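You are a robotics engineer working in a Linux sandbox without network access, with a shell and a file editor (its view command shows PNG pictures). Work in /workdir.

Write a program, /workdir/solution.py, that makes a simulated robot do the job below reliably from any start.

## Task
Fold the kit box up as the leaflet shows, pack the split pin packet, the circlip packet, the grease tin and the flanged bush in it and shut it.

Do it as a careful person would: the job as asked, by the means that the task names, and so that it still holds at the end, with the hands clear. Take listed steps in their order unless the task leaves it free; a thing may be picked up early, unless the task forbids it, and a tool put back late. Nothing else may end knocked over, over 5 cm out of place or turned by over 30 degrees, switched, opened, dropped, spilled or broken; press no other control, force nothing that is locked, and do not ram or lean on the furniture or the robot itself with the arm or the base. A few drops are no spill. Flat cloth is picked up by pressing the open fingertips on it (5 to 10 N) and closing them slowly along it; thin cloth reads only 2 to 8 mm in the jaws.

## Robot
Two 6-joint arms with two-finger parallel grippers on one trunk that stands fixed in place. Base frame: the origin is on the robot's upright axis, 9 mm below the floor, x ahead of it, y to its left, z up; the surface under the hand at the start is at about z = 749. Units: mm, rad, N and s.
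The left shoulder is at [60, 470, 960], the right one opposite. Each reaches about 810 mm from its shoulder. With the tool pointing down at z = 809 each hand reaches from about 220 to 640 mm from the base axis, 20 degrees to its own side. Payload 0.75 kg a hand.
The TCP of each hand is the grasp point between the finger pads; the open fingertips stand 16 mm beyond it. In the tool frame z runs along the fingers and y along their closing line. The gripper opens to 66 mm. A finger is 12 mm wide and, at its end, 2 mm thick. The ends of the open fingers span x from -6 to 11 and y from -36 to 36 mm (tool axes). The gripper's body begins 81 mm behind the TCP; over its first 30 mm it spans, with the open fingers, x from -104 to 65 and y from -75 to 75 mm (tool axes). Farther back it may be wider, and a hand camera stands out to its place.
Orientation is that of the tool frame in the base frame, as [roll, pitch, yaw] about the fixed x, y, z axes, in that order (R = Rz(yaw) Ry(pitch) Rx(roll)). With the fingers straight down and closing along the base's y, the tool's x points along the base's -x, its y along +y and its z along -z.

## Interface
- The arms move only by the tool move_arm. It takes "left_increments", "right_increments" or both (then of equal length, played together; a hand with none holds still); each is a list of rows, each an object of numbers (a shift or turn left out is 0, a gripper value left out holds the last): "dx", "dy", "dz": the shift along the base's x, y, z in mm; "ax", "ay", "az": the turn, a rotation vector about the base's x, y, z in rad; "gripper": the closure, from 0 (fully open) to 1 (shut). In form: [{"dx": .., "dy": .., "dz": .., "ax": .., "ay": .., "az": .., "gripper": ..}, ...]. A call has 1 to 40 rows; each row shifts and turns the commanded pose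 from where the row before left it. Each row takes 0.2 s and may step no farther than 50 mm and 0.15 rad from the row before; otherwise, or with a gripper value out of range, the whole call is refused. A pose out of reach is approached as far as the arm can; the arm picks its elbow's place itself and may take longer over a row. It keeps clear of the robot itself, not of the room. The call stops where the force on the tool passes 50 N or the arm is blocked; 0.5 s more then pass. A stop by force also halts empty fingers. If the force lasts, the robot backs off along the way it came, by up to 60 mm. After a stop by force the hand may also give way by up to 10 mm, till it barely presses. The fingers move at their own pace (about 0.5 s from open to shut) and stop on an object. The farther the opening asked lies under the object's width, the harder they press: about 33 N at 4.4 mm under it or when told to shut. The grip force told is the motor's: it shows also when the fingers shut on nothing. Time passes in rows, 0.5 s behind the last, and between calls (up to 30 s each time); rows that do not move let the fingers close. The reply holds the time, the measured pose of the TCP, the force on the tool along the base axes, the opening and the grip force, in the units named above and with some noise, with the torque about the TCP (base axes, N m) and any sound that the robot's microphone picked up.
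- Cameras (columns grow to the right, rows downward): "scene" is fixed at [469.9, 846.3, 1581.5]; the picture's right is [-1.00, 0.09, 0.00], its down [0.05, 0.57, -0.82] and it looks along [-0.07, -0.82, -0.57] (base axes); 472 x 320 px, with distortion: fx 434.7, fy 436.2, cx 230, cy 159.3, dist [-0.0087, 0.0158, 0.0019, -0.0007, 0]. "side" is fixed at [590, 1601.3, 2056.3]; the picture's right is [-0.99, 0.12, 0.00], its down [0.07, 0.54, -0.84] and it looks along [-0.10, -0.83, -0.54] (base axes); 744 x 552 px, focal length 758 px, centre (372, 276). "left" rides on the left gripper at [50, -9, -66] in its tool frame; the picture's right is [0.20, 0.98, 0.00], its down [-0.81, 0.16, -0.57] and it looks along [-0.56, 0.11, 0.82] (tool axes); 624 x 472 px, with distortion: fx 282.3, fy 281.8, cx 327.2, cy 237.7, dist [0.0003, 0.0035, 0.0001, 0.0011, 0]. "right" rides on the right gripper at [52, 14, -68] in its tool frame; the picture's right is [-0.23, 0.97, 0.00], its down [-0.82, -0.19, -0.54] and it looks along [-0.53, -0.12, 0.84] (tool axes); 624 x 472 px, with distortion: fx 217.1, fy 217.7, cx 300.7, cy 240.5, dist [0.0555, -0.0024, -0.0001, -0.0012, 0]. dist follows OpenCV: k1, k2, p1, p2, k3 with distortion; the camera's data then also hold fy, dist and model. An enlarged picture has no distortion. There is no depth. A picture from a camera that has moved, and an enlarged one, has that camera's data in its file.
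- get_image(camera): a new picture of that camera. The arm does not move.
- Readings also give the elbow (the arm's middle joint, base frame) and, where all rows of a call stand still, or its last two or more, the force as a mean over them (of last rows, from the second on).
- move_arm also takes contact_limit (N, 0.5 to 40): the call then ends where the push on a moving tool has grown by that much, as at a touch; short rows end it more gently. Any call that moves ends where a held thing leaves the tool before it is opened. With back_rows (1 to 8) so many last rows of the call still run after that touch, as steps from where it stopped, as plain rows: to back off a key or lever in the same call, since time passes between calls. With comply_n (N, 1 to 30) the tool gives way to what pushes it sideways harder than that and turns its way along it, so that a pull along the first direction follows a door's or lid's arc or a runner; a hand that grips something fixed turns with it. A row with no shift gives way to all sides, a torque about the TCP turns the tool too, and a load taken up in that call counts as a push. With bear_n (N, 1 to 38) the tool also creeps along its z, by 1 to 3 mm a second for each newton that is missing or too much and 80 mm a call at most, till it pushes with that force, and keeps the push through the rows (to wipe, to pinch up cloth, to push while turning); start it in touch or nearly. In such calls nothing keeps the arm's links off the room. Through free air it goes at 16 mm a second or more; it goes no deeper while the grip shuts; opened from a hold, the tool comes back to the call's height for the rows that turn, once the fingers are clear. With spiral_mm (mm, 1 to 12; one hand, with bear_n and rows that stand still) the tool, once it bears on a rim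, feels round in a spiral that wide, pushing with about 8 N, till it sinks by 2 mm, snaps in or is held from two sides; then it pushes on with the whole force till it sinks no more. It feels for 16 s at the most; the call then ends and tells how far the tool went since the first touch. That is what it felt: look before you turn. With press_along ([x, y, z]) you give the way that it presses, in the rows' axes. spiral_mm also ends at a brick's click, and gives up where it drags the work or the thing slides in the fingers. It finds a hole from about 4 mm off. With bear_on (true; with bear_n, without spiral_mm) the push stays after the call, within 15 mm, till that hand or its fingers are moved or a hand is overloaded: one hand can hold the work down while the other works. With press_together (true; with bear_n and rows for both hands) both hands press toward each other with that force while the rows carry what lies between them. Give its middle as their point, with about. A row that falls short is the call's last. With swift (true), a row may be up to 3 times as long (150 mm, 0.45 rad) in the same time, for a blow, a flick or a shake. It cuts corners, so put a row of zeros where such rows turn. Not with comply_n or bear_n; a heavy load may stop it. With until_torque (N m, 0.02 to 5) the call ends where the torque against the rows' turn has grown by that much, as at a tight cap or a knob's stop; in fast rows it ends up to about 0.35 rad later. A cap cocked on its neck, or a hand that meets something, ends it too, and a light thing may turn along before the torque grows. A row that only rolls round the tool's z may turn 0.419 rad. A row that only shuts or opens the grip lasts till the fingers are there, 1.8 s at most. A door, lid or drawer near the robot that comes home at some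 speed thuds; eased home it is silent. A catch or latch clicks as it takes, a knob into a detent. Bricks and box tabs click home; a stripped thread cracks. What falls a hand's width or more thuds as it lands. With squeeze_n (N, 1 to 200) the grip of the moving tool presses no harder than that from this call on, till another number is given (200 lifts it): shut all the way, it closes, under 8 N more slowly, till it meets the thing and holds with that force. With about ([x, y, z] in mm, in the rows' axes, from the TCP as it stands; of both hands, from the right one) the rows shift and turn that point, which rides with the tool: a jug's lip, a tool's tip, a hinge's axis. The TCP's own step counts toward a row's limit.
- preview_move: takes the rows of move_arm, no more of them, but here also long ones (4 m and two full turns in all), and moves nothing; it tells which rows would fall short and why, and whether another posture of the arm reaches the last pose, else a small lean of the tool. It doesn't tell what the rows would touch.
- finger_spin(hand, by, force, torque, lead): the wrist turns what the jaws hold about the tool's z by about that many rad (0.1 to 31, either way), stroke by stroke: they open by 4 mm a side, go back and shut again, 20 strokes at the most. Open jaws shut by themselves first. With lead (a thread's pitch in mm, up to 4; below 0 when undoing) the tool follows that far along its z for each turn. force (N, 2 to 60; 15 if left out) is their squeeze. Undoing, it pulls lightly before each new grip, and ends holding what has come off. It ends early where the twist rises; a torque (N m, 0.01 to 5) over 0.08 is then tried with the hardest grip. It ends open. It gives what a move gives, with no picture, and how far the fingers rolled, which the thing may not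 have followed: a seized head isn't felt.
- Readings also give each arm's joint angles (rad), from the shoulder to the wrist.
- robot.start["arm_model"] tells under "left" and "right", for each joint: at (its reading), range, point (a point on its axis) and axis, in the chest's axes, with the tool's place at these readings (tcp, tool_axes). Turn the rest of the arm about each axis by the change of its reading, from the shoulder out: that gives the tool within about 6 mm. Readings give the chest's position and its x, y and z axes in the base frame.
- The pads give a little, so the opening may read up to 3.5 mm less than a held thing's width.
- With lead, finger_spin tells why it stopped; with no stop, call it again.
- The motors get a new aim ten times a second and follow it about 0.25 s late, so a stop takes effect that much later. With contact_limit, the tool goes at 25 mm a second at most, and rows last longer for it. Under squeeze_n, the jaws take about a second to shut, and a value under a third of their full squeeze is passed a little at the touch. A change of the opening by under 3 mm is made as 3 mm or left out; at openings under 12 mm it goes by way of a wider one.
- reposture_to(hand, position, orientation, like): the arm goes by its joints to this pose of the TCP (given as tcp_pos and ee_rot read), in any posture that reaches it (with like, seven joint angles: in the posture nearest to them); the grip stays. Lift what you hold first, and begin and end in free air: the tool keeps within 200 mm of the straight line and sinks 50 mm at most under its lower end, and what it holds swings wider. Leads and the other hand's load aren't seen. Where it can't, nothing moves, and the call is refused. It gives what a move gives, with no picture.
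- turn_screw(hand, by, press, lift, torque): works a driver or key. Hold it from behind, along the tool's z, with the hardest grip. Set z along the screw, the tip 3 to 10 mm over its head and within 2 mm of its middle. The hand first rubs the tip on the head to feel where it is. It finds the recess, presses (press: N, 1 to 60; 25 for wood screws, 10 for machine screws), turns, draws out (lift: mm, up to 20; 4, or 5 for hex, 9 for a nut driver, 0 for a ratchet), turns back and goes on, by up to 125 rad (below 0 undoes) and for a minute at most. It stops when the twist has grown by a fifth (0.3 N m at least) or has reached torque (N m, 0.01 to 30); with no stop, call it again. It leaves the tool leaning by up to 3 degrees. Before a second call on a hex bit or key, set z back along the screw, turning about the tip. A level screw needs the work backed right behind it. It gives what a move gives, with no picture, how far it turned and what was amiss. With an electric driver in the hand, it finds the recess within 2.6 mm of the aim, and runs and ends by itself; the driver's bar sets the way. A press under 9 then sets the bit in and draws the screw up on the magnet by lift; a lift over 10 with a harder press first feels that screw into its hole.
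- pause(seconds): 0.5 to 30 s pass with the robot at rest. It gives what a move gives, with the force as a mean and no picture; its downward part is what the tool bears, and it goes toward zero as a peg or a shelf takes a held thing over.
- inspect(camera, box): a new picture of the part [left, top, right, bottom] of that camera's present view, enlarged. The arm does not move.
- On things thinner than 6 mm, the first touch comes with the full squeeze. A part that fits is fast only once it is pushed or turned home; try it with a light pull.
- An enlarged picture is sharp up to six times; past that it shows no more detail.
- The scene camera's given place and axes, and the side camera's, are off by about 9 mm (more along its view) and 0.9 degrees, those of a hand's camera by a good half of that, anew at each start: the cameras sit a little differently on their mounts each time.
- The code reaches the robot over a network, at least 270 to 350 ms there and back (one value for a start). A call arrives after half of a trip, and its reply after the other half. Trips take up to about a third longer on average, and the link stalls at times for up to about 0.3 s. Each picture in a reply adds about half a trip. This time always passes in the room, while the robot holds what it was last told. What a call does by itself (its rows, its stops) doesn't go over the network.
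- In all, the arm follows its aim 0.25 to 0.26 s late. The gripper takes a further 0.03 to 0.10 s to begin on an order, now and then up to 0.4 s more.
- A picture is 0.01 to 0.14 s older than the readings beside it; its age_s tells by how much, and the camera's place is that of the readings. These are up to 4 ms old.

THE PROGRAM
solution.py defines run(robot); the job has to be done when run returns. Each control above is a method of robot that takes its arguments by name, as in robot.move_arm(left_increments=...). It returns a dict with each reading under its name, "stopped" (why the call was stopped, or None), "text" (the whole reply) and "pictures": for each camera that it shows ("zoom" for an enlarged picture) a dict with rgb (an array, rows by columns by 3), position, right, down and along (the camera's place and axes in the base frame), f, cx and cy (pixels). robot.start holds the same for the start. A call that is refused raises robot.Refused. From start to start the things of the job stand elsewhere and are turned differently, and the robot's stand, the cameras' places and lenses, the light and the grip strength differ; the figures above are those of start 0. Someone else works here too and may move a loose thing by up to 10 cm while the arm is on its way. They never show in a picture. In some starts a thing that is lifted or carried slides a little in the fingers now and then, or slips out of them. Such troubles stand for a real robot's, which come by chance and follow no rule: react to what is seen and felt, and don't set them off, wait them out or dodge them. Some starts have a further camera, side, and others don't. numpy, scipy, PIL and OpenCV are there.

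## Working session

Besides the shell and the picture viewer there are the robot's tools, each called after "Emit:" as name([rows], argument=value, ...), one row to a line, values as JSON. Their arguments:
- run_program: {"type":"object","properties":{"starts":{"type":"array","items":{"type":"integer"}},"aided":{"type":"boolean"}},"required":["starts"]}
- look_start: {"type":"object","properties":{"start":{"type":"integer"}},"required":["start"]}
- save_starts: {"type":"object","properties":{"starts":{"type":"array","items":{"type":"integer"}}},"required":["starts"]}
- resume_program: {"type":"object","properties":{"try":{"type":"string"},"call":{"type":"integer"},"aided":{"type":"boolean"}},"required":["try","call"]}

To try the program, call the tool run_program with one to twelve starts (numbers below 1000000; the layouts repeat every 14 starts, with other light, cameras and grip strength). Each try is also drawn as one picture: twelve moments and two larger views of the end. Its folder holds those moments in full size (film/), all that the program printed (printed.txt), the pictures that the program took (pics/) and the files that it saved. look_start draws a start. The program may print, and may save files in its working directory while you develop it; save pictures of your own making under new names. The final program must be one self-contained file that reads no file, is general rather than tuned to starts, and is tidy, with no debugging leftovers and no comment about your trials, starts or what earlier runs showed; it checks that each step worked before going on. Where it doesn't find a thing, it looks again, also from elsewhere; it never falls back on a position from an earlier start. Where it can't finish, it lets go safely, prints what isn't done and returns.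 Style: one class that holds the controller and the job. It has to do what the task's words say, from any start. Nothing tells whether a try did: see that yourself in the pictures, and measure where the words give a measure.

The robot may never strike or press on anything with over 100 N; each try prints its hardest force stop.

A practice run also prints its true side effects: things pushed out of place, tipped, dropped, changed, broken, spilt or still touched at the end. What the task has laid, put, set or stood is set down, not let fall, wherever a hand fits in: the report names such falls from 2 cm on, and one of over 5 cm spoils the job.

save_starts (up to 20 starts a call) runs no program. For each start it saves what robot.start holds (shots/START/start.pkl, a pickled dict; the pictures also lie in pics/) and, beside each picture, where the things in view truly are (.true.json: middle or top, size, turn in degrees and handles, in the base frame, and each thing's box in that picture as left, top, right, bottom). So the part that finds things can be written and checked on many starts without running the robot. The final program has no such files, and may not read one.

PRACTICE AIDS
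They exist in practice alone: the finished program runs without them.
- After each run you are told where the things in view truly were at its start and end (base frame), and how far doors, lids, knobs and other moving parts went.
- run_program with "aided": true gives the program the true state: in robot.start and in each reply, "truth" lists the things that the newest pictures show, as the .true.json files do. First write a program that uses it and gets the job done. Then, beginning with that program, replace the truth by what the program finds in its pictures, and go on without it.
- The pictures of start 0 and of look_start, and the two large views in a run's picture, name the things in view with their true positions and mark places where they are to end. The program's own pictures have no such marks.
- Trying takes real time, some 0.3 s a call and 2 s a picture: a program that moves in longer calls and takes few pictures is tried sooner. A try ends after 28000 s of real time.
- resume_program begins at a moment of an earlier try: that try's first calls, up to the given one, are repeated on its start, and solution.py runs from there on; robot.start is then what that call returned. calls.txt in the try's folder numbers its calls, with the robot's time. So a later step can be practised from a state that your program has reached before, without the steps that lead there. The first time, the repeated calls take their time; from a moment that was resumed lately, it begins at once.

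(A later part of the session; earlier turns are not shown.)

```bash
cd /workdir; sed -n 1,420p dev/job.py
```

```text
from see import *

RIGHT, LEFT = 'right', 'left'
LENGTH = {'side': 49.2, 'wing': 40.8, 'flap': 40.1, 'inner': 47.1}
FRONT = ('front', 'top', 'inner')
NOTHING = np.zeros((0, 3))
HOOK = 36
LOCKED = {'front': 90, 'top': 86, 'inner': 94, ('side', 1): 89, ('side', -1): 89, ('front ear', 1): 90, ('front ear', -1): 90}
SLOTS = (0, 32), (0, -23), (-54, 5), (54, 5)


def ray(angle):
    return np.array([np.cos(rad(angle)), 0, np.sin(rad(angle))])


def held(point, lean=0, flip=1, slant=0):
    """Fingertips at a point, closing along x, leaning toward x and slanting toward y (degrees)."""
    return pose(ry(rad(lean)) @ rx(rad(-slant)) @ np.c_[flip * EY, flip * EX, -EZ], point)


def raised(tip, height):
    return pose(place=(0, 0, height)) @ tip


def backed(tip, way):
    return tip @ pose(place=(0, 0, -way))


def ranked(*choices):
    """All combinations of the choices, each a dict of value and cost, the cheapest first."""
    return sorted(((sum(c[v] for c, v in zip(choices, values)), values) for values in itertools.product(*choices)),
                  key=lambda entry: entry[0])


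def costs(values, rate=0, best=0):
    return {value: rate * abs(value - best) if rate else 0 for value in values}


FLIPS = costs((1, -1))


class Job(See):
    things = np.zeros((0, 3))
    spare, attempt = 18, 0

    def crease(self, name, along=0, fold=None):
        """A frame on a crease: x runs out over the flat panel, z stands on its parent's inner face."""
        parent, point, axis, _ = PANELS[name]
        out = np.cross(EZ, axis)
        return (self.box @ self.frames({**self.fold, **(fold or {})})[parent]
                @ pose(np.c_[out, -axis, EZ], np.r_[point, CARD / 2] + along * np.abs(axis)))

    def pointing(self, hand, place, lean, swivel, roll):
        """The tool's axes when it leans toward its own shoulder, or `swivel` degrees off that way."""
        bearing = np.arctan2(*(self.shoulder[hand] - place)[1::-1]) + rad(swivel)
        return rz(bearing) @ ry(rad(lean)) @ rz(rad(roll - swivel)) @ rx(np.pi)

    # ------------------------------------------------------------------ room

    def arm_cloud(self, hand, q=None, width=None):
        _, points, tool = self.chain(hand, (self.goal[hand] if q is None else q) + self.zero[hand])
        finger = FINGER + (self.width[hand] if width is None else width) / 2 * EY
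        return np.concatenate([put(tool, np.r_[SHELL, finger, finger * [1, -1, 1]]),
                               *(spot + BALL for spot in np.linspace(points[2], points[3], 8))])

    def card_cloud(self, without=(), fold=None):
        frames = self.frames({**self.fold, **(fold or {})})
        cloud = np.concatenate([
            put(frames[name], lattice([*zip(np.min(panel[3], 0), np.max(panel[3], 0)), (1.5, 1.5)], 12))
            for name, panel in PANELS.items() if name not in without])
        return put(self.box, cloud[cloud[:, 2] > 9])

    def room(self, hand, q, width, rigid, card):
        """What an arm's posture has to spare, in about mm, and what limits it."""
        rooms = dict(limits=60 * min(*(q - LOW), *(HIGH - q)) - 2, wrist=60 * (q[4] - .15))
        if min(rooms.values()) > -1:
            _, points, tool = self.chain(hand, q + self.zero[hand])
            finger = FINGER + width / 2 * EY
            shell = put(tool, np.concatenate([SHELL, finger, finger * [1, -1, 1]]))
            height = shell[:, 2] - self.box[2, 3]
            rooms.update(platform=np.maximum(shell[:, 0] - 185, shell[:, 2] - 845).min(),
                         bench=min(2 * (height[:len(SHELL)].min() - 3), 10 * (height.min() + 4)))
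        rooms = {name: min(value, 4 * value) for name, value in rooms.items()}
        for name, cloud, margin in (('thing', rigid, 8), ('card', card, -3)):
            if len(cloud) and min(rooms.values()) > -4:
                way = unit(points[3] - points[2])
                along = np.clip((cloud - points[2]) @ way, 0, FOREARM)
                gap = norm(cloud - points[2] - along[:, None] * way, axis=1).min() - 34
                local = (cloud - tool[:3, 3]) @ tool[:3, :3]
                local = local[(np.abs(local - (-19, 0, -105)) < (115, 105, 150)).all(1)]
                if len(local):
                    outside = np.maximum(BLOCKS[:, None, :, 0] - local, local - BLOCKS[:, None, :, 1])
                    local[:, 1] = np.abs(local[:, 1]) - width / 2
                    gap = min(gap, (norm(np.maximum(outside, 0), axis=2) + np.minimum(outside.max(2), 0)).min(),
                              (local @ FINGER_FACES[:, :3].T + FINGER_FACES[:, 3]).max(1).min())
                rooms[name] = gap - margin
        return min((value, name) for name, value in rooms.items())

    def mind_platform(self, folds):
        """The card's points on its way through these folds, which must stay clear of the robot's platform."""
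        sweep = np.concatenate([self.card_cloud(fold=fold) for fold in folds])
        gap = sweep[:, 0].min() - PLATFORM[:, 0].max() + 6
        if gap < -4:
            raise RuntimeError('the card would meet the platform')
        self.spare = min(self.spare, gap)
        return sweep

    def check_grip(self, hand, low, high):
        if not self.dry and not low < self.now[hand + '_gripper_width'] < high:
            raise RuntimeError(f'the {hand} hand has no hold')

    def postures(self, hand, tips, q=None):
        for tip in tips:
            q = self.joints_for(hand, tip, q)
            yield q

    def choose(self, hand, path, options, width=OPEN, rigid=None, card=(), need=-4):
        """The option whose path has the most room for its cost; `rigid` may hold a cloud for each of its poses."""
        rigid = self.arm_cloud(OTHER[hand]) if rigid is None else rigid
        clouds = [np.r_[self.things, cloud] for cloud in (rigid if isinstance(rigid, list) else [rigid])]
        best, found = -np.inf, None
        why = {}
        for cost, option in options:
            least = (18, '')
            if least[0] - cost <= best:
                break
            for q, cloud in zip(self.postures(hand, path(*option)), itertools.cycle(clouds)):
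                least = min(least, self.room(hand, q, width, cloud, card))
                if least[0] <= max(best + cost, need):
                    why[least[1]] = why.get(least[1], 0) + 1
                    break
            else:
                best, found, note = least[0] - cost, option, least
        if found is None:
            raise RuntimeError(f'the {hand} hand has no room {why}')
        self.note('choose', hand[0], found, note[1], round(note[0]))
        self.spare = min(self.spare, note[0])
        return found

    def reach(self, hand, tip, width, height=40):
        """Goes up, across and down to a fingertip pose, clear of everything."""
        rigid, card = np.r_[self.things, self.arm_cloud(OTHER[hand])], self.card_cloud()
        here, last = self.wanted(hand), self.joints_for(hand, tip, None)
        best, tips, rigid = -np.inf, None, np.r_[rigid, card]
        for cost, (level, detour) in ranked(costs((70, 100, 140, 190, 250), .017), costs((0, .5, 1), 4)):
            if 12 - cost <= best:
                break
            level += self.box[2, 3]
            up, over = raised(here, max(level - here[2, 3], 0)), raised(tip, max(level - tip[2, 3], height))
            a, b = self.joints_for(hand, up, self.goal[hand]), self.joints_for(hand, over, last)
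            shares = np.linspace(0, 1, 13)[:, None]
            across = a + shares * (b - a) + 4 * detour * shares * (1 - shares) * (self.parked(hand) - (a + b) / 2)
            least = min(12, *(self.room(hand, q, OPEN, rigid, ())[0] for q in across))
            if least > -5 and least - cost > best:
                best, tips = least - cost, [up] + [self.tip_at(hand, q) for q in across[1:]]
        if tips is None:
            raise RuntimeError(f'the {hand} hand has no free way')
        self.move(hand, *tips, speed=170, push=(0, 0, 0), width=(self.width[hand], width))
        self.move(hand, tip, speed=70)
        self.settle(hand)

    def parked(self, hand):
        return np.array([.3 * HANDS[hand] - .25 * (hand == 'left'), -.2, 1.85, 0, 1.45, 0])

    def away(self, hand):
        self.reach(hand, self.tip_at(hand, self.parked(hand)), self.width[hand], 0)

    def lift(self, hand, height=60):
        self.move(hand, raised(self.wanted(hand), 4), speed=20, push=(0, 0, 0), free=False)
        self.move(hand, raised(self.wanted(hand), height))

    def swept(self, hand, tips, width):
        return np.concatenate([self.arm_cloud(hand, q, width) for q in self.postures(hand, tips)])

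    def stand(self, hand, spots, width, rigid=None, card=None):
        """Where the fingertips can stand on the flat card; open, they stand level."""
        def path(spot, lean, swivel, roll):
            place = put(self.box, (*spot, CARD))
            axes = self.pointing(hand, place, lean, swivel, roll + swivel)
            tip = pose(axes, place + (5 * abs(axes[2, 0]) + 2 * abs(axes[2, 1])) * EZ)
            return [tip, raised(tip, 35), raised(tip, 70)]
        options = ranked(spots, costs((0, 15, 25, 35, 45, 55), .1), costs(range(-90, 91, 30), .02),
                         costs((0, 180) if width else (-135, -90, -45, 0, 45, 90, 135), .01))
        return path(*self.choose(hand, path, options, width, rigid, self.card_cloud() if card is None else card))[0]

    def press(self, hand, tip, width, force=14):
        self.reach(hand, raised(tip, 6), width)
        self.move(hand, tip, speed=15, push=(0, 0, -force))
        self.ease(hand)

    def ease(self, hand, most=33):
        if not self.dry and self.now[hand + '_force'][2] > most + 2:
            self.move(hand, push=self.push[hand] * most / self.now[hand + '_force'][2])

    def shift(self, target):
        spots = {(x, y): norm((x, y - 40)) / 20 for x in (-40, 0, 40) for y in (0, 40, 95, 150)}
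        tip = self.stand(RIGHT, spots, OPEN)
        end = target @ inv(self.box) @ tip
        self.press(RIGHT, tip, OPEN)
        way = unit(end[:3, 3] - tip[:3, 3])
        self.move(RIGHT, push=4 * way - 14 * EZ)
        self.move(RIGHT, end, speed=30)
        self.tell('dragged', RIGHT)
        self.move(RIGHT, pose(place=(self.tip(RIGHT) - end)[:3, 3] * [1, 1, 0]) @ end, speed=30, push=-14 * EZ)
        self.lift(RIGHT)
        self.look(place=target)

    # ------------------------------------------------------------------ flat panels

    def span(self, name, foot, lean, width, flip, along, slant):
        """One fingertip stands on a panel's parent; the other lies farther out, raised by the lean."""
        low = CARD / 2 + 5 * abs(np.sin(rad(slant))) * np.cos(rad(lean)) + 2 * np.sin(rad(max(lean, 0)))
        return self.crease(name, along) @ held(np.array([foot, 0, low]) + width / 2 * ray(lean), -lean, flip, slant)

    def catch(self, name, length, foot, way):
        """Stands astride a flat panel and shuts on its edge."""
        down = self.span(name, foot, (-2.3, -3, -1.6)[self.attempt % 3], length - foot, *way)
        self.squeeze = 200
        self.reach(RIGHT, raised(down, 5), OPEN)
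        self.move(RIGHT, down, speed=10, push=-12 * EZ)
        self.tell('down', RIGHT)
        self.move(RIGHT, width=length - foot - 2)
        self.move(RIGHT, push=-24 * EZ)
        self.tell('caught', RIGHT)
        self.ease(RIGHT, 30)
        return 1.08 * self.push[RIGHT] - 4 * self.crease(name)[:3, 0]

    def prise(self, name, length, alongs, top=36):
        """Raises a flat panel by its edge: one finger stands on its parent, the other draws the edge in."""
        foot = length - 58

        def path(*way):
            return [self.span(name, foot, lean, 58 + foot * lean / 90, *way) for lean in np.linspace(0, top, 6)]
        way = self.choose(RIGHT, path, ranked(FLIPS, alongs, costs(range(-20, 21, 10), .2)), card=self.card_cloud([name]))
        tips, push, raised_by = path(*way), self.catch(name, length, foot, way), 0
        for self.squeeze, part in ((11, tips[1:3]), (8, tips[3:])):
            self.move(RIGHT, *part, speed=20, push=push, width=length)
            self.tell('prised', RIGHT)
            raised_by += 11.5 * (self.dry or self.now['right_grasp_force'] > 2.5)
        back = [self.span(name, foot, lean, OPEN - 2, *way) for lean in (*np.linspace(top, 20, 4), 0)]
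        self.move(RIGHT, push=-8 * EZ)
        self.move(RIGHT, tips[-1], back[0], speed=7, width=(length - foot / 2, OPEN), push=-3 * EZ)
        self.move(RIGHT, *back[1:-1], speed=30)
        self.move(RIGHT, raised(back[-2], 8), speed=20, push=(0, 0, 0))
        self.move(RIGHT, raised(back[-1], 50))
        self.look({name: raised_by})

    def bend(self, name, length, final, alongs, then=()):
        """Takes a half raised panel by its faces and turns it about its crease."""
        angle = self.fold[name]
        depth = min(17, length * np.sin(rad(angle)) - 3)

        def closing(now, flip, along, slant, lean):
            skew = rad(90 - now - lean)
            width = depth * np.tan(skew) + CARD / np.cos(skew)
            point = length * ray(now) - depth * ray(90 - lean) - (width / 2 - 1) * ray(-lean)
            return self.crease(name, along) @ held(point, lean, flip, slant), width

        def turning(fold, flip, along, slant):
            return self.crease(name, along, fold) @ held((length - depth) * ray(fold[name]), 90 - fold[name], flip, slant)

        def path(*way):
            folds = [{name: now} for now in np.linspace(90 - way[3], final, 7)] + list(then)
            return [closing(angle, *way)[0]] + [turning(fold, *way[:3]) for fold in folds]
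        way = self.choose(RIGHT, path, ranked(FLIPS, alongs, costs(range(-30, 31, 10), .2), costs((10, 5, 0), .2, 10)), 20,
                          card=self.card_cloud([key for key, panel in PANELS.items() if name in (key, panel[0])]))
        tips, widths = zip(*[closing(now, *way) for now in np.linspace(angle, 90 - way[3], 6)])
        self.squeeze = 30
        self.reach(RIGHT, tips[0], min(widths[0] + 20, OPEN))
        self.move(RIGHT, width=0, free=False)
        self.move(RIGHT, *tips[:2], speed=8, free=False)
        self.move(RIGHT, *tips[2:], speed=15, free=False)
        self.tell('pinched', RIGHT)
        self.check_grip(RIGHT, .9, 9)
        self.move(RIGHT, *path(*way)[2:8], speed=20, free=False)
        self.tell('bent', RIGHT)
        return way[:3], length - depth

    def let_back(self, name, way, radius, start, seconds):
        flip, along, slant = way
        self.wait(seconds)
        self.move(RIGHT, *[self.crease(name, along) @ held(radius * ray(now), 90 - now, flip, slant)
                           for now in np.linspace(start, 80, 5)[1:]], speed=25, free=False)
        self.move(RIGHT, width=30, free=False)
        self.move(RIGHT, backed(self.wanted(RIGHT), 45))
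        self.look({name: 80})

    def fold_side(self, name):
        alongs = costs((-45, -20, 0, 20, 45), .05)
        self.mind_platform([{name: 25}, {name: 138}])
        self.clear(LEFT)
        if self.fold[name] < 15:
            self.prise(name, 49.2, alongs)
        if self.fold[name] >= 15:
            self.let_back(name, *self.bend(name, 49.2, 138, alongs), 138, 8)

    # ------------------------------------------------------------------ one hand holds, one pushes

    def pressing(self, hand):
        return self.push[hand][2] < -5

    def clear(self, hand):
        if self.pressing(hand):
            self.lift(hand)
        if np.abs(self.goal[hand] - self.parked(hand)).max() > .05:
            self.away(hand)

    def pair(self, hand, path, options, width, rigid, card, partner):
        """A way for one hand, and what `partner` chooses for the other beside it."""
        spare, plans = self.spare, []
        while len(plans) < 6 and all(plan[0] < 8 for plan in plans):
            self.spare, way = 18, None
            try:
                way = self.choose(hand, path, options, width, rigid, card)
                other = partner([self.arm_cloud(hand, q, width) for q in self.postures(hand, path(*way))])
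                plans.append((self.spare, way, other))
            except RuntimeError:
                plans += [(-np.inf, None, None)] * (2 if way else 6)
            options = [option for option in options if option[1] != way]
        least, way, other = max(plans, key=lambda plan: plan[0])
        self.spare = min(spare, least)
        if way is None:
            raise RuntimeError('the hands have no room')
        return way, other

    def team_up(self, hand, path, options, width, spots, moving, folds, stance=0, later=NOTHING):
        """Chooses a way for one hand, and sets the other on the card where it is out of that way."""
        holder, card = OTHER[hand], self.card_cloud(moving)
        sweep = self.mind_platform(folds)
        if self.pressing(holder) and self.room(holder, self.goal[holder], stance, (), sweep)[0] > 0:
            try:
                return self.choose(hand, path, options, width, None, card, 5)
            except RuntimeError as error:
                self.note(error)
        way, stand = self.pair(hand, path, options, width, later, card,
                               lambda clouds: self.stand(holder, spots, stance, np.concatenate(clouds), sweep))
        self.clear(hand)
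        if self.pressing(holder):
            self.lift(holder)
        self.press(holder, stand, stance, 25 if stance else 14)
        return way

    def fold_ear(self, name):
        side, start = ('side', name[1]), self.fold[name]
        folds = [{name: angle, side: np.interp(angle, (0, 90), (min(self.fold[side] + 6, 87), 84))}
                 for angle in np.linspace(start, 138, 9)]

        def path(flip, radius, slant):
            tips = [self.crease(name, 4 * name[1], fold) @ pose(ry(-rad(fold[name]))) for fold in folds]
            up = np.sign(tips[0][2, 1])
            grip = pose(rz(up * rad(slant)) @ np.c_[flip * up * EX, flip * EZ, -up * EY], radius * EX)
            tips = [tip @ grip for tip in tips]
            return [raised(tips[0], 50)] + tips + [raised(tips[5], 50)]
        corner = self.crease(name)[:3, 3]
        spots = {(x, y): max(0, 220 - norm(put(self.box, (x, y, 0)) - corner)) / 40
                 for x in (-80, -40, 0, 40, 80) for y in (-160, -100, -40, 30)}
        options = ranked(FLIPS, costs((40, 32), .3, 40), costs((0, 10, 20, 30), .12))
        tips = path(*self.team_up(RIGHT, path, options, 20, spots, [name, side], folds[::2]))[1:-1]
        self.squeeze = 30
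        self.reach(RIGHT, tips[0], 40)
        self.move(RIGHT, width=0, free=False)
        self.check_grip(RIGHT, .9, 9)
        self.move(RIGHT, *tips[1:], speed=35, free=False)
        self.tell('ear', RIGHT)
        self.wait(4)
        self.move(RIGHT, *tips[-2:4:-1], speed=35, free=False)
        self.move(RIGHT, width=30, free=False)
        self.move(RIGHT, raised(self.wanted(RIGHT), 50))
        self.look({name: 80})

    def start_front(self):
        """Creases the front wall's top first: the right hand prises the edge up, the left sweeps it over."""
        points = 49.2 * EX + [(95, 0, 50), (59, 0, 9), (40, 0, 7), (31, 0, 20), (22, 0, 33), 41 * ray(64), 42 * ray(74)]

        def sweep(along, lean, slant, twist):
            return [self.crease('front', along) @ pose(rz(rad(twist)), point) @ held(-15 * ray(-lean), lean, 1, slant) for point in points]

        def hold(*way):
            return [self.span('top', -6, lean, width, *way) for lean, width in ((0, 60), (10, 59.4), (19, 58.8), (21, OPEN), (36, OPEN))]

        def partner(clouds):
            options = ranked(costs((-85, -60), .05, -85), costs((30, 40, 45, 50, 55), .2, 40), costs(range(-40, 21, 10), .1),
                             costs(range(-45, 16, 15), .1))
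            return self.choose(LEFT, sweep, options, 30, [np.concatenate(clouds[::2]), *[np.r_[clouds[2], clouds[4]]] * 2, *clouds[4:] * 4], card)
        card = self.card_cloud(FRONT)
        self.mind_platform([{'top': 25, 'inner': 10}])
        options = ranked(FLIPS, costs((0, 25), .08, 25), costs(range(-10, 21, 10), .15))
        right, left = self.pair(RIGHT, hold, options, OPEN, NOTHING, card, partner)
        self.clear(RIGHT)
        if self.pressing(LEFT):
            self.lift(LEFT)
        self.reach(LEFT, sweep(*left)[0], 30, 0)
        push, self.squeeze = self.catch('top', 54.1, -6, right), 11
        self.move(RIGHT, *hold(*right)[1:3], speed=20, push=push, width=54)
        self.tell('prised', RIGHT)
        if not self.dry and self.now['right_grasp_force'] < 2.5 and self.fold['top'] + self.fold['inner'] < 10:
            raise RuntimeError('the edge did not come up')
        self.box = self.box @ pose(place=EY * (self.box[:3, 1] @ (self.tip(RIGHT) - self.wanted(RIGHT))[:3, 3]))
        tips = sweep(*left)
        self.move(LEFT, *tips[1:3], speed=40, free=False)
        self.tell('under', LEFT, RIGHT)
        self.move(RIGHT, push=push / 2)
        self.move(RIGHT, *hold(*right)[2:4], speed=7, width=(57, OPEN))
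        self.move(RIGHT, hold(*right)[4], speed=30)
        self.move(RIGHT, push=-19 * EZ)
        self.ease(RIGHT, 28)
        self.tell('leaned', LEFT, RIGHT)
        self.move(LEFT, *tips[3:], speed=20, push=[6 * self.crease('front')[:3, :3] @ ray(a) for a in (105, 120, 132, 142)])
        self.tell('top', LEFT, RIGHT)
        self.move(LEFT, *tips[-2:2:-1], raised(tips[1], 12), tips[0], speed=40, push=(0, 0, 0), free=False)
        self.move(RIGHT, push=-3 * EZ)
        self.move(RIGHT, hold(*right)[3], speed=30)
        self.lift(RIGHT)
        self.look({'top': 33, 'inner': 2})

    def push_front(self):
        """The left hand's lower fingertip raises the front wall and then bears on it; the right hand holds the floor."""
        front, top, inner = (self.fold[name] for name in FRONT)
        stages = np.array([(front, top, inner), *((angle, top + 20, inner + 5) for angle in np.linspace(front + 6, 77, 5)), (80, 85, inner + 5)])
        stages[:, 1] -= np.maximum(stages.sum(1) - 170, 0)
```

```bash
cd /workdir; sed -n 420,760p dev/job.py
```

```text
        stages[:, 1] -= np.maximum(stages.sum(1) - 170, 0)
        points = [49.2 * ray(a) + 7 * ray(b) + 14 * ray(c) - 2 * ray(c + 90) for a, b, c in stages.cumsum(1)]
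        points.insert(0, points[0] + (36 * ray(14) if front < 25 else 20 * ray(30)))

        def path(along, first, more, slant, twist):
            leans = np.interp([point[0] for point in points], (-25, 70), (first + more, first))
            tips = [self.crease('front', along) @ pose(rz(rad(twist)), point) @ held(-OPEN / 2 * ray(-lean), lean, 1, slant)
                    for point, lean in zip(points, leans)]
            return [raised(tips[0], 50), *tips]
        options = ranked(costs((-85, -60), .1, -85), costs(range(30, 56, 5), .2, 40), costs((0, 10, 20), .1),
                         costs(range(-30, 21, 10), .1), costs((0, -15, -30), .1))
        options = [option for option in options if sum(option[1][1:3]) <= 60]
        spots = {(x, y): abs(x + 20) / 40 + y / 5 for x in (-50, -20, 20, 50) for y in (10, 25, 40)}
        hook = self.hooking(84, self.swept(LEFT, path(-85, 45, 10, -10, -30)[-1:], OPEN))
        folds = [dict(zip(FRONT, stage)) for stage in stages[::2]]
        tips = path(*self.team_up(LEFT, path, options, OPEN, spots, FRONT, folds, OPEN, [NOTHING] * len(points) + [self.swept(RIGHT, hook[:4], HOOK)]))[1:]
        self.reach(LEFT, tips[0], OPEN)
        pushes = [force * self.crease('front')[:3, :3] @ ray(angle + 135) for force, angle in zip((0, 2, 4, 4, 4, 4), stages[:, 0])]
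        self.move(LEFT, *tips[1:4], speed=25, push=pushes[:3])
        self.tell('front', LEFT, RIGHT)
        self.move(LEFT, *tips[4:], speed=30, push=pushes[3:] + [-6 * EZ])
        for turn_number in range(4):
            self.tell('front', LEFT, RIGHT)
            self.look(dict(zip(FRONT, stages[-1])))
            if 78 < self.fold['front'] < 88 or turn_number == 3:
                break
            step = np.clip(49.2 * (ray(self.fold['front']) - ray(83))[0], -8, 14)
            self.move(LEFT, pose(place=step * self.box[:3, 1]) @ self.wanted(LEFT), speed=20)

    def lean_on(self, spots, overhang, skew, rigid=None, least=40):
        """The pose in which the back of the left hand's shut fingers lies on a wall's top edge."""
        def path(spot, lean, swivel, roll):
            place = put(self.box, spot)
            axes = self.pointing(LEFT, place, lean, swivel, roll + swivel)
            ahead = unit(axes[:, 2] * [1, 1, 0])
            tip = pose(axes, place + overhang * ahead + (2 - overhang * np.tan(rad(67.4 - lean))) * EZ)
            return [tip, raised(tip, 40)]
        options = []
        for cost, option in ranked(spots, costs(range(least, 66, 5), .2, 43), costs(range(-60, 61, 10), .05), costs((90, -90))):
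            inward = -np.sign(option[0][0]) * EX if abs(option[0][0]) > 95 else EY
            square = unit(path(*option)[0][:2, 2]) @ (self.box[:3, :3] @ inward)[:2]
            if square > np.cos(rad(skew)):
                options.append((cost + 5 * (1 - square), option))
        return path(*self.choose(LEFT, path, sorted(options), 0, rigid))[0]

    def hooking(self, front, rigid=None):
        """The right hand's way down over the front wall, which takes the inner wall along."""
        outside = (49.2 * ray(front))[0] + 7 - HOOK / 2

        def path(flip, along, slant, twist):
            return [self.crease('front', along) @ pose(rz(rad(twist))) @ held((x, 0, z), lean, flip, slant) for x, z, lean in (
                (outside - 6, 64, -11), (outside - 6, 39, -11), (outside, 34, -11), (3 - HOOK / 2, 13, -11),
                (-5, 13, -11), (-7, 12, -1), (-8, 15, 8))]
        options = ranked(FLIPS, costs((40, 55, 70), .1, 55), costs((-10, 0, 10, 20), .2), costs((0, 8, -8), .4))
        options = [option for option in options if option[1][1] + option[1][2] <= 80]
        return path(*self.choose(RIGHT, path, options, HOOK, rigid))

    def hook(self):
        """The right hand rolls the inner wall down and pinches it; the left presses its tabs home."""
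        self.lift(RIGHT)
        self.look({name: self.fold[name] for name in FRONT})
        if self.fold['front'] < 72:
            raise RuntimeError('the front wall is not up')
        tips = self.hooking(min(self.fold['front'], 87))
        self.squeeze, self.clicked = 200, False
        self.reach(RIGHT, raised(tips[0], 12), HOOK + 12)
        self.move(RIGHT, *tips[:2], speed=15, push=-8 * EZ)
        self.tell('hook', RIGHT)
        self.move(RIGHT, *tips[1:4], speed=15, push=[-8 * EZ, -8 * EZ, -3 * EZ], width=(HOOK + 12, HOOK, HOOK))
        self.tell('hook', RIGHT)
        self.move(LEFT, backed(raised(self.wanted(LEFT), 15), 50), push=(0, 0, 0))
        self.move(RIGHT, tips[4], speed=20, width=0, push=-EZ)
        self.tell('hook', RIGHT)
        self.move(RIGHT, tips[5], speed=20)
        for _ in range(3):
            self.tell('hook', RIGHT)
            if self.dry or self.now['right_gripper_width'] < 14:
                break
            self.move(RIGHT, tips[6], tips[5], speed=20)
        self.check_grip(RIGHT, 7, 24)
        self.squeeze = 6
        self.move(RIGHT)
        self.look({'front': 90, 'top': 68, 'inner': 111, ('front ear', 1): 90, ('front ear', -1): 90})
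        self.press(LEFT, self.lean_on({(x, -63.5, 54): abs(x + 55) / 10 for x in (-70, -55)}, 15, 50), 0, 12)
        for force, squeeze in ((20, 6), (26, 6), (12, 30), (26, 4)):
            self.tell('ridge', LEFT, RIGHT)
            self.move(LEFT, push=-force * EZ)
            if self.clicked:
                break
            self.squeeze = squeeze
            self.move(RIGHT, push=(8 - force) * EZ)
        self.move(RIGHT, width=14, push=(0, 0, 0), free=False)
        self.move(LEFT, push=-22 * EZ)
        self.tell('ridge', LEFT, RIGHT)
        if not (self.clicked or self.dry):
            raise RuntimeError('the tabs did not click')
        self.move(RIGHT, width=30, free=False)
        self.move(RIGHT, backed(self.wanted(RIGHT), 60))
        self.lift(LEFT)
        self.look(LOCKED)
        if self.fold['front'] > 78:
            self.fold.update(LOCKED)
            self.fast = set(LOCKED)

    def carry(self, target):
        """Slides the box to a new place by one of its walls."""
        def path(name, along, flip, slant):
            angle = self.fold[name]
            grip = inv(self.box) @ self.crease(name, along) @ held(28 * ray(angle) - 3.5 * (name == 'front') * EX, 90 - angle, flip, slant)
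            tips = [blend(self.box, target, share) @ grip for share in np.linspace(0, 1, 5)]
            return [raised(tips[0], 50), *tips, raised(tips[-1], 50)]
        walls = {name: 0 for name in (('side', 1), ('side', -1), 'front') if self.fold[name] > 60} or {('wing', 1): 0}
        options = ranked(walls, costs((0, 30) if ('wing', 1) in walls else (-40, 0, 40), .02), FLIPS, costs(range(-30, 31, 15), .1))
        tips = path(*self.choose(RIGHT, path, options, 30, card=self.card_cloud([*walls, *FRONT, ('front ear', 1), ('front ear', -1)])))
        self.squeeze = 20
        self.reach(RIGHT, tips[1], 36)
        self.move(RIGHT, width=0, free=False)
        self.check_grip(RIGHT, .9, 16)
        self.move(RIGHT, *tips[2:-1], speed=50, free=False)
        self.tell('carried', RIGHT)
        self.move(RIGHT, width=36, free=False)
        self.move(RIGHT, tips[-1])
        self.look(place=target)

    def hold_wall(self):
        if not self.pressing(LEFT):
            self.clear(RIGHT)
            self.press(LEFT, self.lean_on({(-100, y, 50.7): abs(y - 20) / 8 for y in (-20, 0, 20)}, 15, 68), 0, 20)

    def fold_wing(self, name):
        alongs = costs((0, 14, 28), .1, 14)
        self.mind_platform([{name: 25}])
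        self.clear(LEFT)
        if self.fold[name] < 17:
            self.prise(name, 40.8, alongs)
        if 17 <= self.fold[name] < 65:
            self.let_back(name, *self.bend(name, 40.8, 138, alongs), 138, 4)
        if self.fold[name] >= 65:
            self.flatten(name, alongs)

    def flatten(self, name, alongs):
        """With one finger standing on the lid, the other presses a wing flat so that it will stand square."""
        leans, widths = (20, 29, 33, 32, 22, 5), (OPEN, 54, 41, 31, 23, 20)

        def path(*way):
            return [self.span(name, -46, lean, width, *way) for lean, width in zip(leans, widths)]
        tips = path(*self.choose(RIGHT, path, ranked(FLIPS, alongs, costs(range(-20, 21, 10), .2)), 20, card=self.card_cloud([name])))
        self.squeeze = 200
        self.press(RIGHT, tips[0], OPEN, 16)
        self.tell('stood', RIGHT)
        self.move(RIGHT, *tips, speed=10, width=widths)
        self.tell('flat', RIGHT)
        self.move(RIGHT, *tips[::-1], speed=20, width=widths[::-1], push=-8 * EZ)
        self.lift(RIGHT, 70)
        self.look({name: 99})

    def raise_back(self):
        alongs = costs((-50, -25, 0, 25, 50), .03)
        self.hold_wall()
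        if self.fold['flap'] < 17:
            self.prise('flap', 40.1, alongs)
        if self.fold['flap'] < 17:
            return
        stages = ((0, 0, 60), (12, 8, 48), (30, 12, 44), (50, 12, 42), (68, 12, 42), (85, 14, 42))
        (flip, along, slant), radius = self.bend('flap', 40.1, 98, alongs, [dict(zip(('back', 'lid', 'flap'), stage)) for stage in stages])
        tips = [self.crease('flap', along, {'back': back, 'lid': lid}) @ held(radius * ray(flap) + 3 * EX, 90 - flap, flip, slant)
                for back, lid, flap in stages]
        pulls = [force * self.crease('back')[:3, :3] @ ray(stage[0] + 30) for force, stage in zip((3, 4, 3, 1, 0, 0), stages)]
        for tip, pull in zip(tips, pulls):
            self.move(RIGHT, tip, speed=45, push=pull, free=False)
            self.snap('b', at=(0, 120, 60), r=200)
            self.tell('back', RIGHT)
        self.wait(3)
        self.move(RIGHT, *tips[-2:2:-1], speed=50, free=False)
        self.move(RIGHT, width=30, free=False)
        self.move(RIGHT, backed(self.wanted(RIGHT), 45))
        self.lift(LEFT)
        self.fast = {*self.fast, ('wing', 1), ('wing', -1)}
        self.look({'back': 38, 'lid': 6, 'flap': 45})

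    def lower_lid(self):
        """The right hand brings the lid forward by its top, or from its hinge up if it is creased already."""
        start = np.array([self.fold['back'], self.fold['lid']])
        creased = start[1] > 28
        stages = [*np.linspace(start, (90, 54), 5), (89, 54)] if creased else [*np.linspace(start, (82, 18), 5), (89, 27), (89, 40), (89, 54)]
        sweep = [self.card_cloud(fold={'back': back, 'lid': lid}) for back, lid in stages]
        sweep = [cloud[cloud[:, 2] > self.box[2, 3] + 75] for cloud in sweep]

        def by_top(along, rake, lean, roll):
            tips, hinge = [], self.crease('back', along)
            for back, total in np.cumsum(stages, 1):
                tilt, normal = np.interp(total, (45, 100), (rake, 0)), ray(total - 90)
                point = 133.5 * ray(total) + 15 * ray(-tilt) - 25 * ray(90 - tilt)
                point += max(1.5 + 5 * normal[0] - point @ normal, 0) * normal
                tips.append(pose(turn(rad(tilt) * hinge[:3, 1]) @ self.pointing(RIGHT, hinge[:3, 3], lean, 0, roll),
                                 put(hinge, 49.2 * ray(back) + point)))
            return [pose(place=25 * hinge[:3, 0]) @ tips[0], *tips]

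        def by_wall(lean, swivel, roll):
            hinge = self.crease('back', 70)
            axes = self.pointing(RIGHT, hinge[:3, 3], lean, swivel, roll + swivel)
            tips = [pose(axes, put(hinge, 49.2 * ray(back) + radius * ray(total) + 4 * ray(total - 90)))
                    for (back, total), radius in zip(np.cumsum(stages, 1), [20] * 5 + [100])]
            return [pose(place=25 * hinge[:3, 0]) @ tips[0], *tips]
        guide = self.lean_on({(x, -63, 53): abs(x + 55) / 10 for x in (-65, -55)}, 10, 35, [np.concatenate(sweep[-4:]), NOTHING], 50)
        rigid = self.swept(LEFT, [guide], 0)
        if creased:
            options = ranked(costs((30, 40, 50), .1), costs(range(0, 121, 15)), costs(range(-180, 180, 45), .01))
            tips = by_wall(*self.choose(RIGHT, by_wall, options, 0, [np.r_[rigid, cloud] for cloud in (sweep[0], *sweep[:-1], NOTHING)]))
        else:
            options = ranked(costs((60, 75), .1, 75), costs((30, 20), .4, 30), costs((0, 10, 20), .2, 10), costs(range(-135, 136, 45), .01))
            tips = by_top(*self.choose(RIGHT, by_top, options, 0, rigid))
        self.reach(RIGHT, tips[0], 0)
        self.press(LEFT, guide, 0, 20 if creased else 14)
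        self.move(RIGHT, *tips[1:], speed=40, push=np.outer([3] * 5 + [1] if creased else 1, -self.box[:3, 1]))
        self.tell('lid', RIGHT, LEFT)
        self.move(LEFT, push=(0, 0, 0), free=False)
        self.move(LEFT, raised(self.wanted(LEFT), 10), backed(raised(self.wanted(LEFT), 10), 60), speed=40)
        self.look({'back': 89, 'lid': min(stages[-1][1], 51), 'flap': self.fold['flap'], ('back ear', 1): 90, ('back ear', -1): 90})
        if self.fold['back'] + self.fold['lid'] < 118:
            raise RuntimeError('the lid did not come along')

    def back_up(self, along):
        """Stands the right hand's fingers on the bench, close behind the back wall."""
        def path(flip):
            tip = self.crease('back', along) @ pose(rz(np.pi / 2), (9.5, 0, -1)) @ held((0, 0, 0), 0, flip, -8)
            return [tip, raised(tip, 6), pose(place=16 * self.box[:3, 1] + 6 * EZ) @ tip]
        tips = path(*self.choose(RIGHT, path, ranked(FLIPS)))
        self.reach(RIGHT, tips[2], OPEN)
        self.move(RIGHT, tips[1], speed=20, free=False)
        self.move(RIGHT, tips[0], speed=15, push=-20 * EZ)
        self.tell('stop', RIGHT, LEFT)
        self.box = self.box @ pose(place=EY * (self.box[:3, 1] @ (self.tip(RIGHT) - tips[0])[:3, 3]))
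        return tips[2]

    def tuck(self, most=102):
        """The left hand straddles the lid's front crease: one finger bends the flap in, the other bears the lid down."""
        lid, flap = self.fold['back'] + self.fold['lid'] - 90, self.fold['flap']
        stages = (lid, flap - 25, 22), (max(lid + 2, 53), flap + 10, 22), (59, 80, 16), (63, 94, 7), (68, most, 3), (78, most - 2, 2)

        def widths(lean):
            return [min(24 * np.sin(rad(max(flap, 80))) / np.cos(rad(lid - lean)) + slack, 50) for lid, flap, slack in stages]

        def path(along, lean, slant):
            points = [49.2 * EZ + 133.5 * ray(90 + lid) + 22 * ray(90 + lid + flap) for lid, flap, _ in stages]
            return [self.crease('back', along) @ held(point + width / 2 * ray(lean) + 5 * abs(np.sin(rad(slant))) * ray(90 + lean), -lean, -1, slant)
                    for point, width in zip(points, widths(lean))]

        def go(stage, inward, down):
            self.move(LEFT, self.wanted(LEFT), path(*way)[stage], speed=20, width=(self.width[LEFT], widths(way[1])[stage]),
                      push=inward * self.box[:3, 1] - down * EZ)
            self.tell('tuck', LEFT)
            return (self.tip(LEFT) - self.wanted(LEFT))[2, 3]
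        way = self.choose(LEFT, path, ranked(costs((-60, -40), .05), costs(range(30, 56, 5), .2, 35), costs(range(-30, 31, 10), .15)), 40)
        self.squeeze = 200
        self.reach(LEFT, path(*way)[0], widths(way[1])[0], 15)
        go(1, 0, 1.5)
        self.move(RIGHT, pose(place=15 * self.box[:3, 1] + 25 * EZ) @ self.wanted(RIGHT), speed=30, push=(0, 0, 0), free=False)
        behind = self.back_up(way[0])
        for stage, inward, down in ((2, 3, 3), (3, 7, 3.5), (4, 8, 4)):
            go(stage, inward, down)
        for _ in range(4):
            if go(5, 6, 4) < 7:
                break
            go(4, 8, 4)
            self.box = self.box @ pose(place=1.5 * EY)
            go(4, 8, 4)
        else:
            raise RuntimeError('the flap does not go in')
        self.move(LEFT, pose(place=-2 * self.box[:3, 1]) @ self.wanted(LEFT), speed=10, push=-3 * EZ)
        self.tell('eased', LEFT)
        self.move(RIGHT, behind, speed=20, push=(0, 0, 0), free=False)
        self.tell('left', LEFT)
        self.fold.update(back=88, lid=79, flap=95)

    def press_lid(self):
        """The right hand takes the lid over from the left and presses it level."""
        def path(spot, lean, roll):
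            places = [put(self.box, (spot, -35, z)) for z in (85, 75, 53.5)]
            return [pose(self.pointing(RIGHT, place, lean, 0, roll), place) for place in places]
        options = ranked(costs((40, 70), .03), costs((0, 10, 20, 30), .2), costs(range(-135, 136, 45), .01))
        tips = path(*self.choose(RIGHT, path, options, 0))
        self.reach(RIGHT, tips[0], 0)
        self.move(RIGHT, tips[1], speed=15, push=-2 * EZ)
        self.tell('over', RIGHT, LEFT)
        self.move(LEFT, raised(self.wanted(LEFT), 3), speed=10, width=self.width[LEFT] + 10, push=(0, 0, 0), free=False)
        self.move(LEFT, backed(self.wanted(LEFT), 70), speed=40)
        self.tell('gone', RIGHT)
        self.move(RIGHT, tips[2], speed=20, push=-3 * EZ)
        self.tell('shut', RIGHT)
        self.move(RIGHT, push=-np.clip(3 + 2 * (self.tip(RIGHT) - tips[2])[2, 3], 3, 12) * EZ)
        self.wait(8)
        self.tell('shut', RIGHT)
        self.lift(RIGHT, 120)
        self.fold.update(back=89, lid=91, flap=86)

    def fold_front(self):
        self.push_front()
        self.hook()

    def shut(self):
        self.clear(LEFT)
        self.lower_lid()
        self.tuck()
        self.press_lid()
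        if not self.dry:
            self.review()

    # ------------------------------------------------------------------ where the box is to lie

    def rehearse(self, action, box):
        """The least room that the hands would have in an action with the box at this place."""
        double = copy.copy(self)
        double.dry, double.spare, double.box, double.fold = True, 18, box, dict(self.fold)
        double.goal, double.width = {hand: self.parked(hand) for hand in HANDS}, dict(self.width)
        double.push = dict.fromkeys(HANDS, np.zeros(3))
        try:
            action(double)
        except RuntimeError as error:
            self.why = str(error)
            return -np.inf
        return double.spare

    def margins(self, boxes, points):
        """For points of the box at several places: their distances from all that bounds the work."""
        spots = np.einsum('nij,kj->nki', boxes[:, :3, :3], points) + boxes[:, None, :3, 3]
        margins = {hand: -norm((spots - self.shoulder[hand])[..., :2], axis=2) for hand in HANDS}
        for name, frame, half in (('tray', self.tray, TRAY[:2] + 4), ('leaflet', self.leaflet @ pose(place=150 * EY), (210, 150))):
            outside = np.abs(put(inv(frame), spots)[..., :2]) - half
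            margins[name] = norm(np.maximum(outside, 0), axis=2) + np.minimum(outside.max(2), 0)
        return dict(margins, platform=spots[..., 0], edge=put(inv(self.edge), spots)[..., 1])

    def shortfall(self, boxes, wishes):
        return norm([np.zeros(len(boxes))] + [np.maximum(limit - self.margins(boxes, np.array([(x, y, 0)]))[kind][:, 0], 0)
                                              for kind, x, y, limit in wishes], axis=0)

    def crowding(self, boxes, gap):
        frames = self.frames(self.fold)
        points = np.concatenate([put(frames[name], np.linspace((*a, 0), (*b, 0), int(norm(np.subtract(a, b)) / 23) + 1, False))
                                 for name, (*_, ring) in PANELS.items() for a, b in zip(ring, ring[1:] + ring[:1])])
        margins = self.margins(boxes, points)
```

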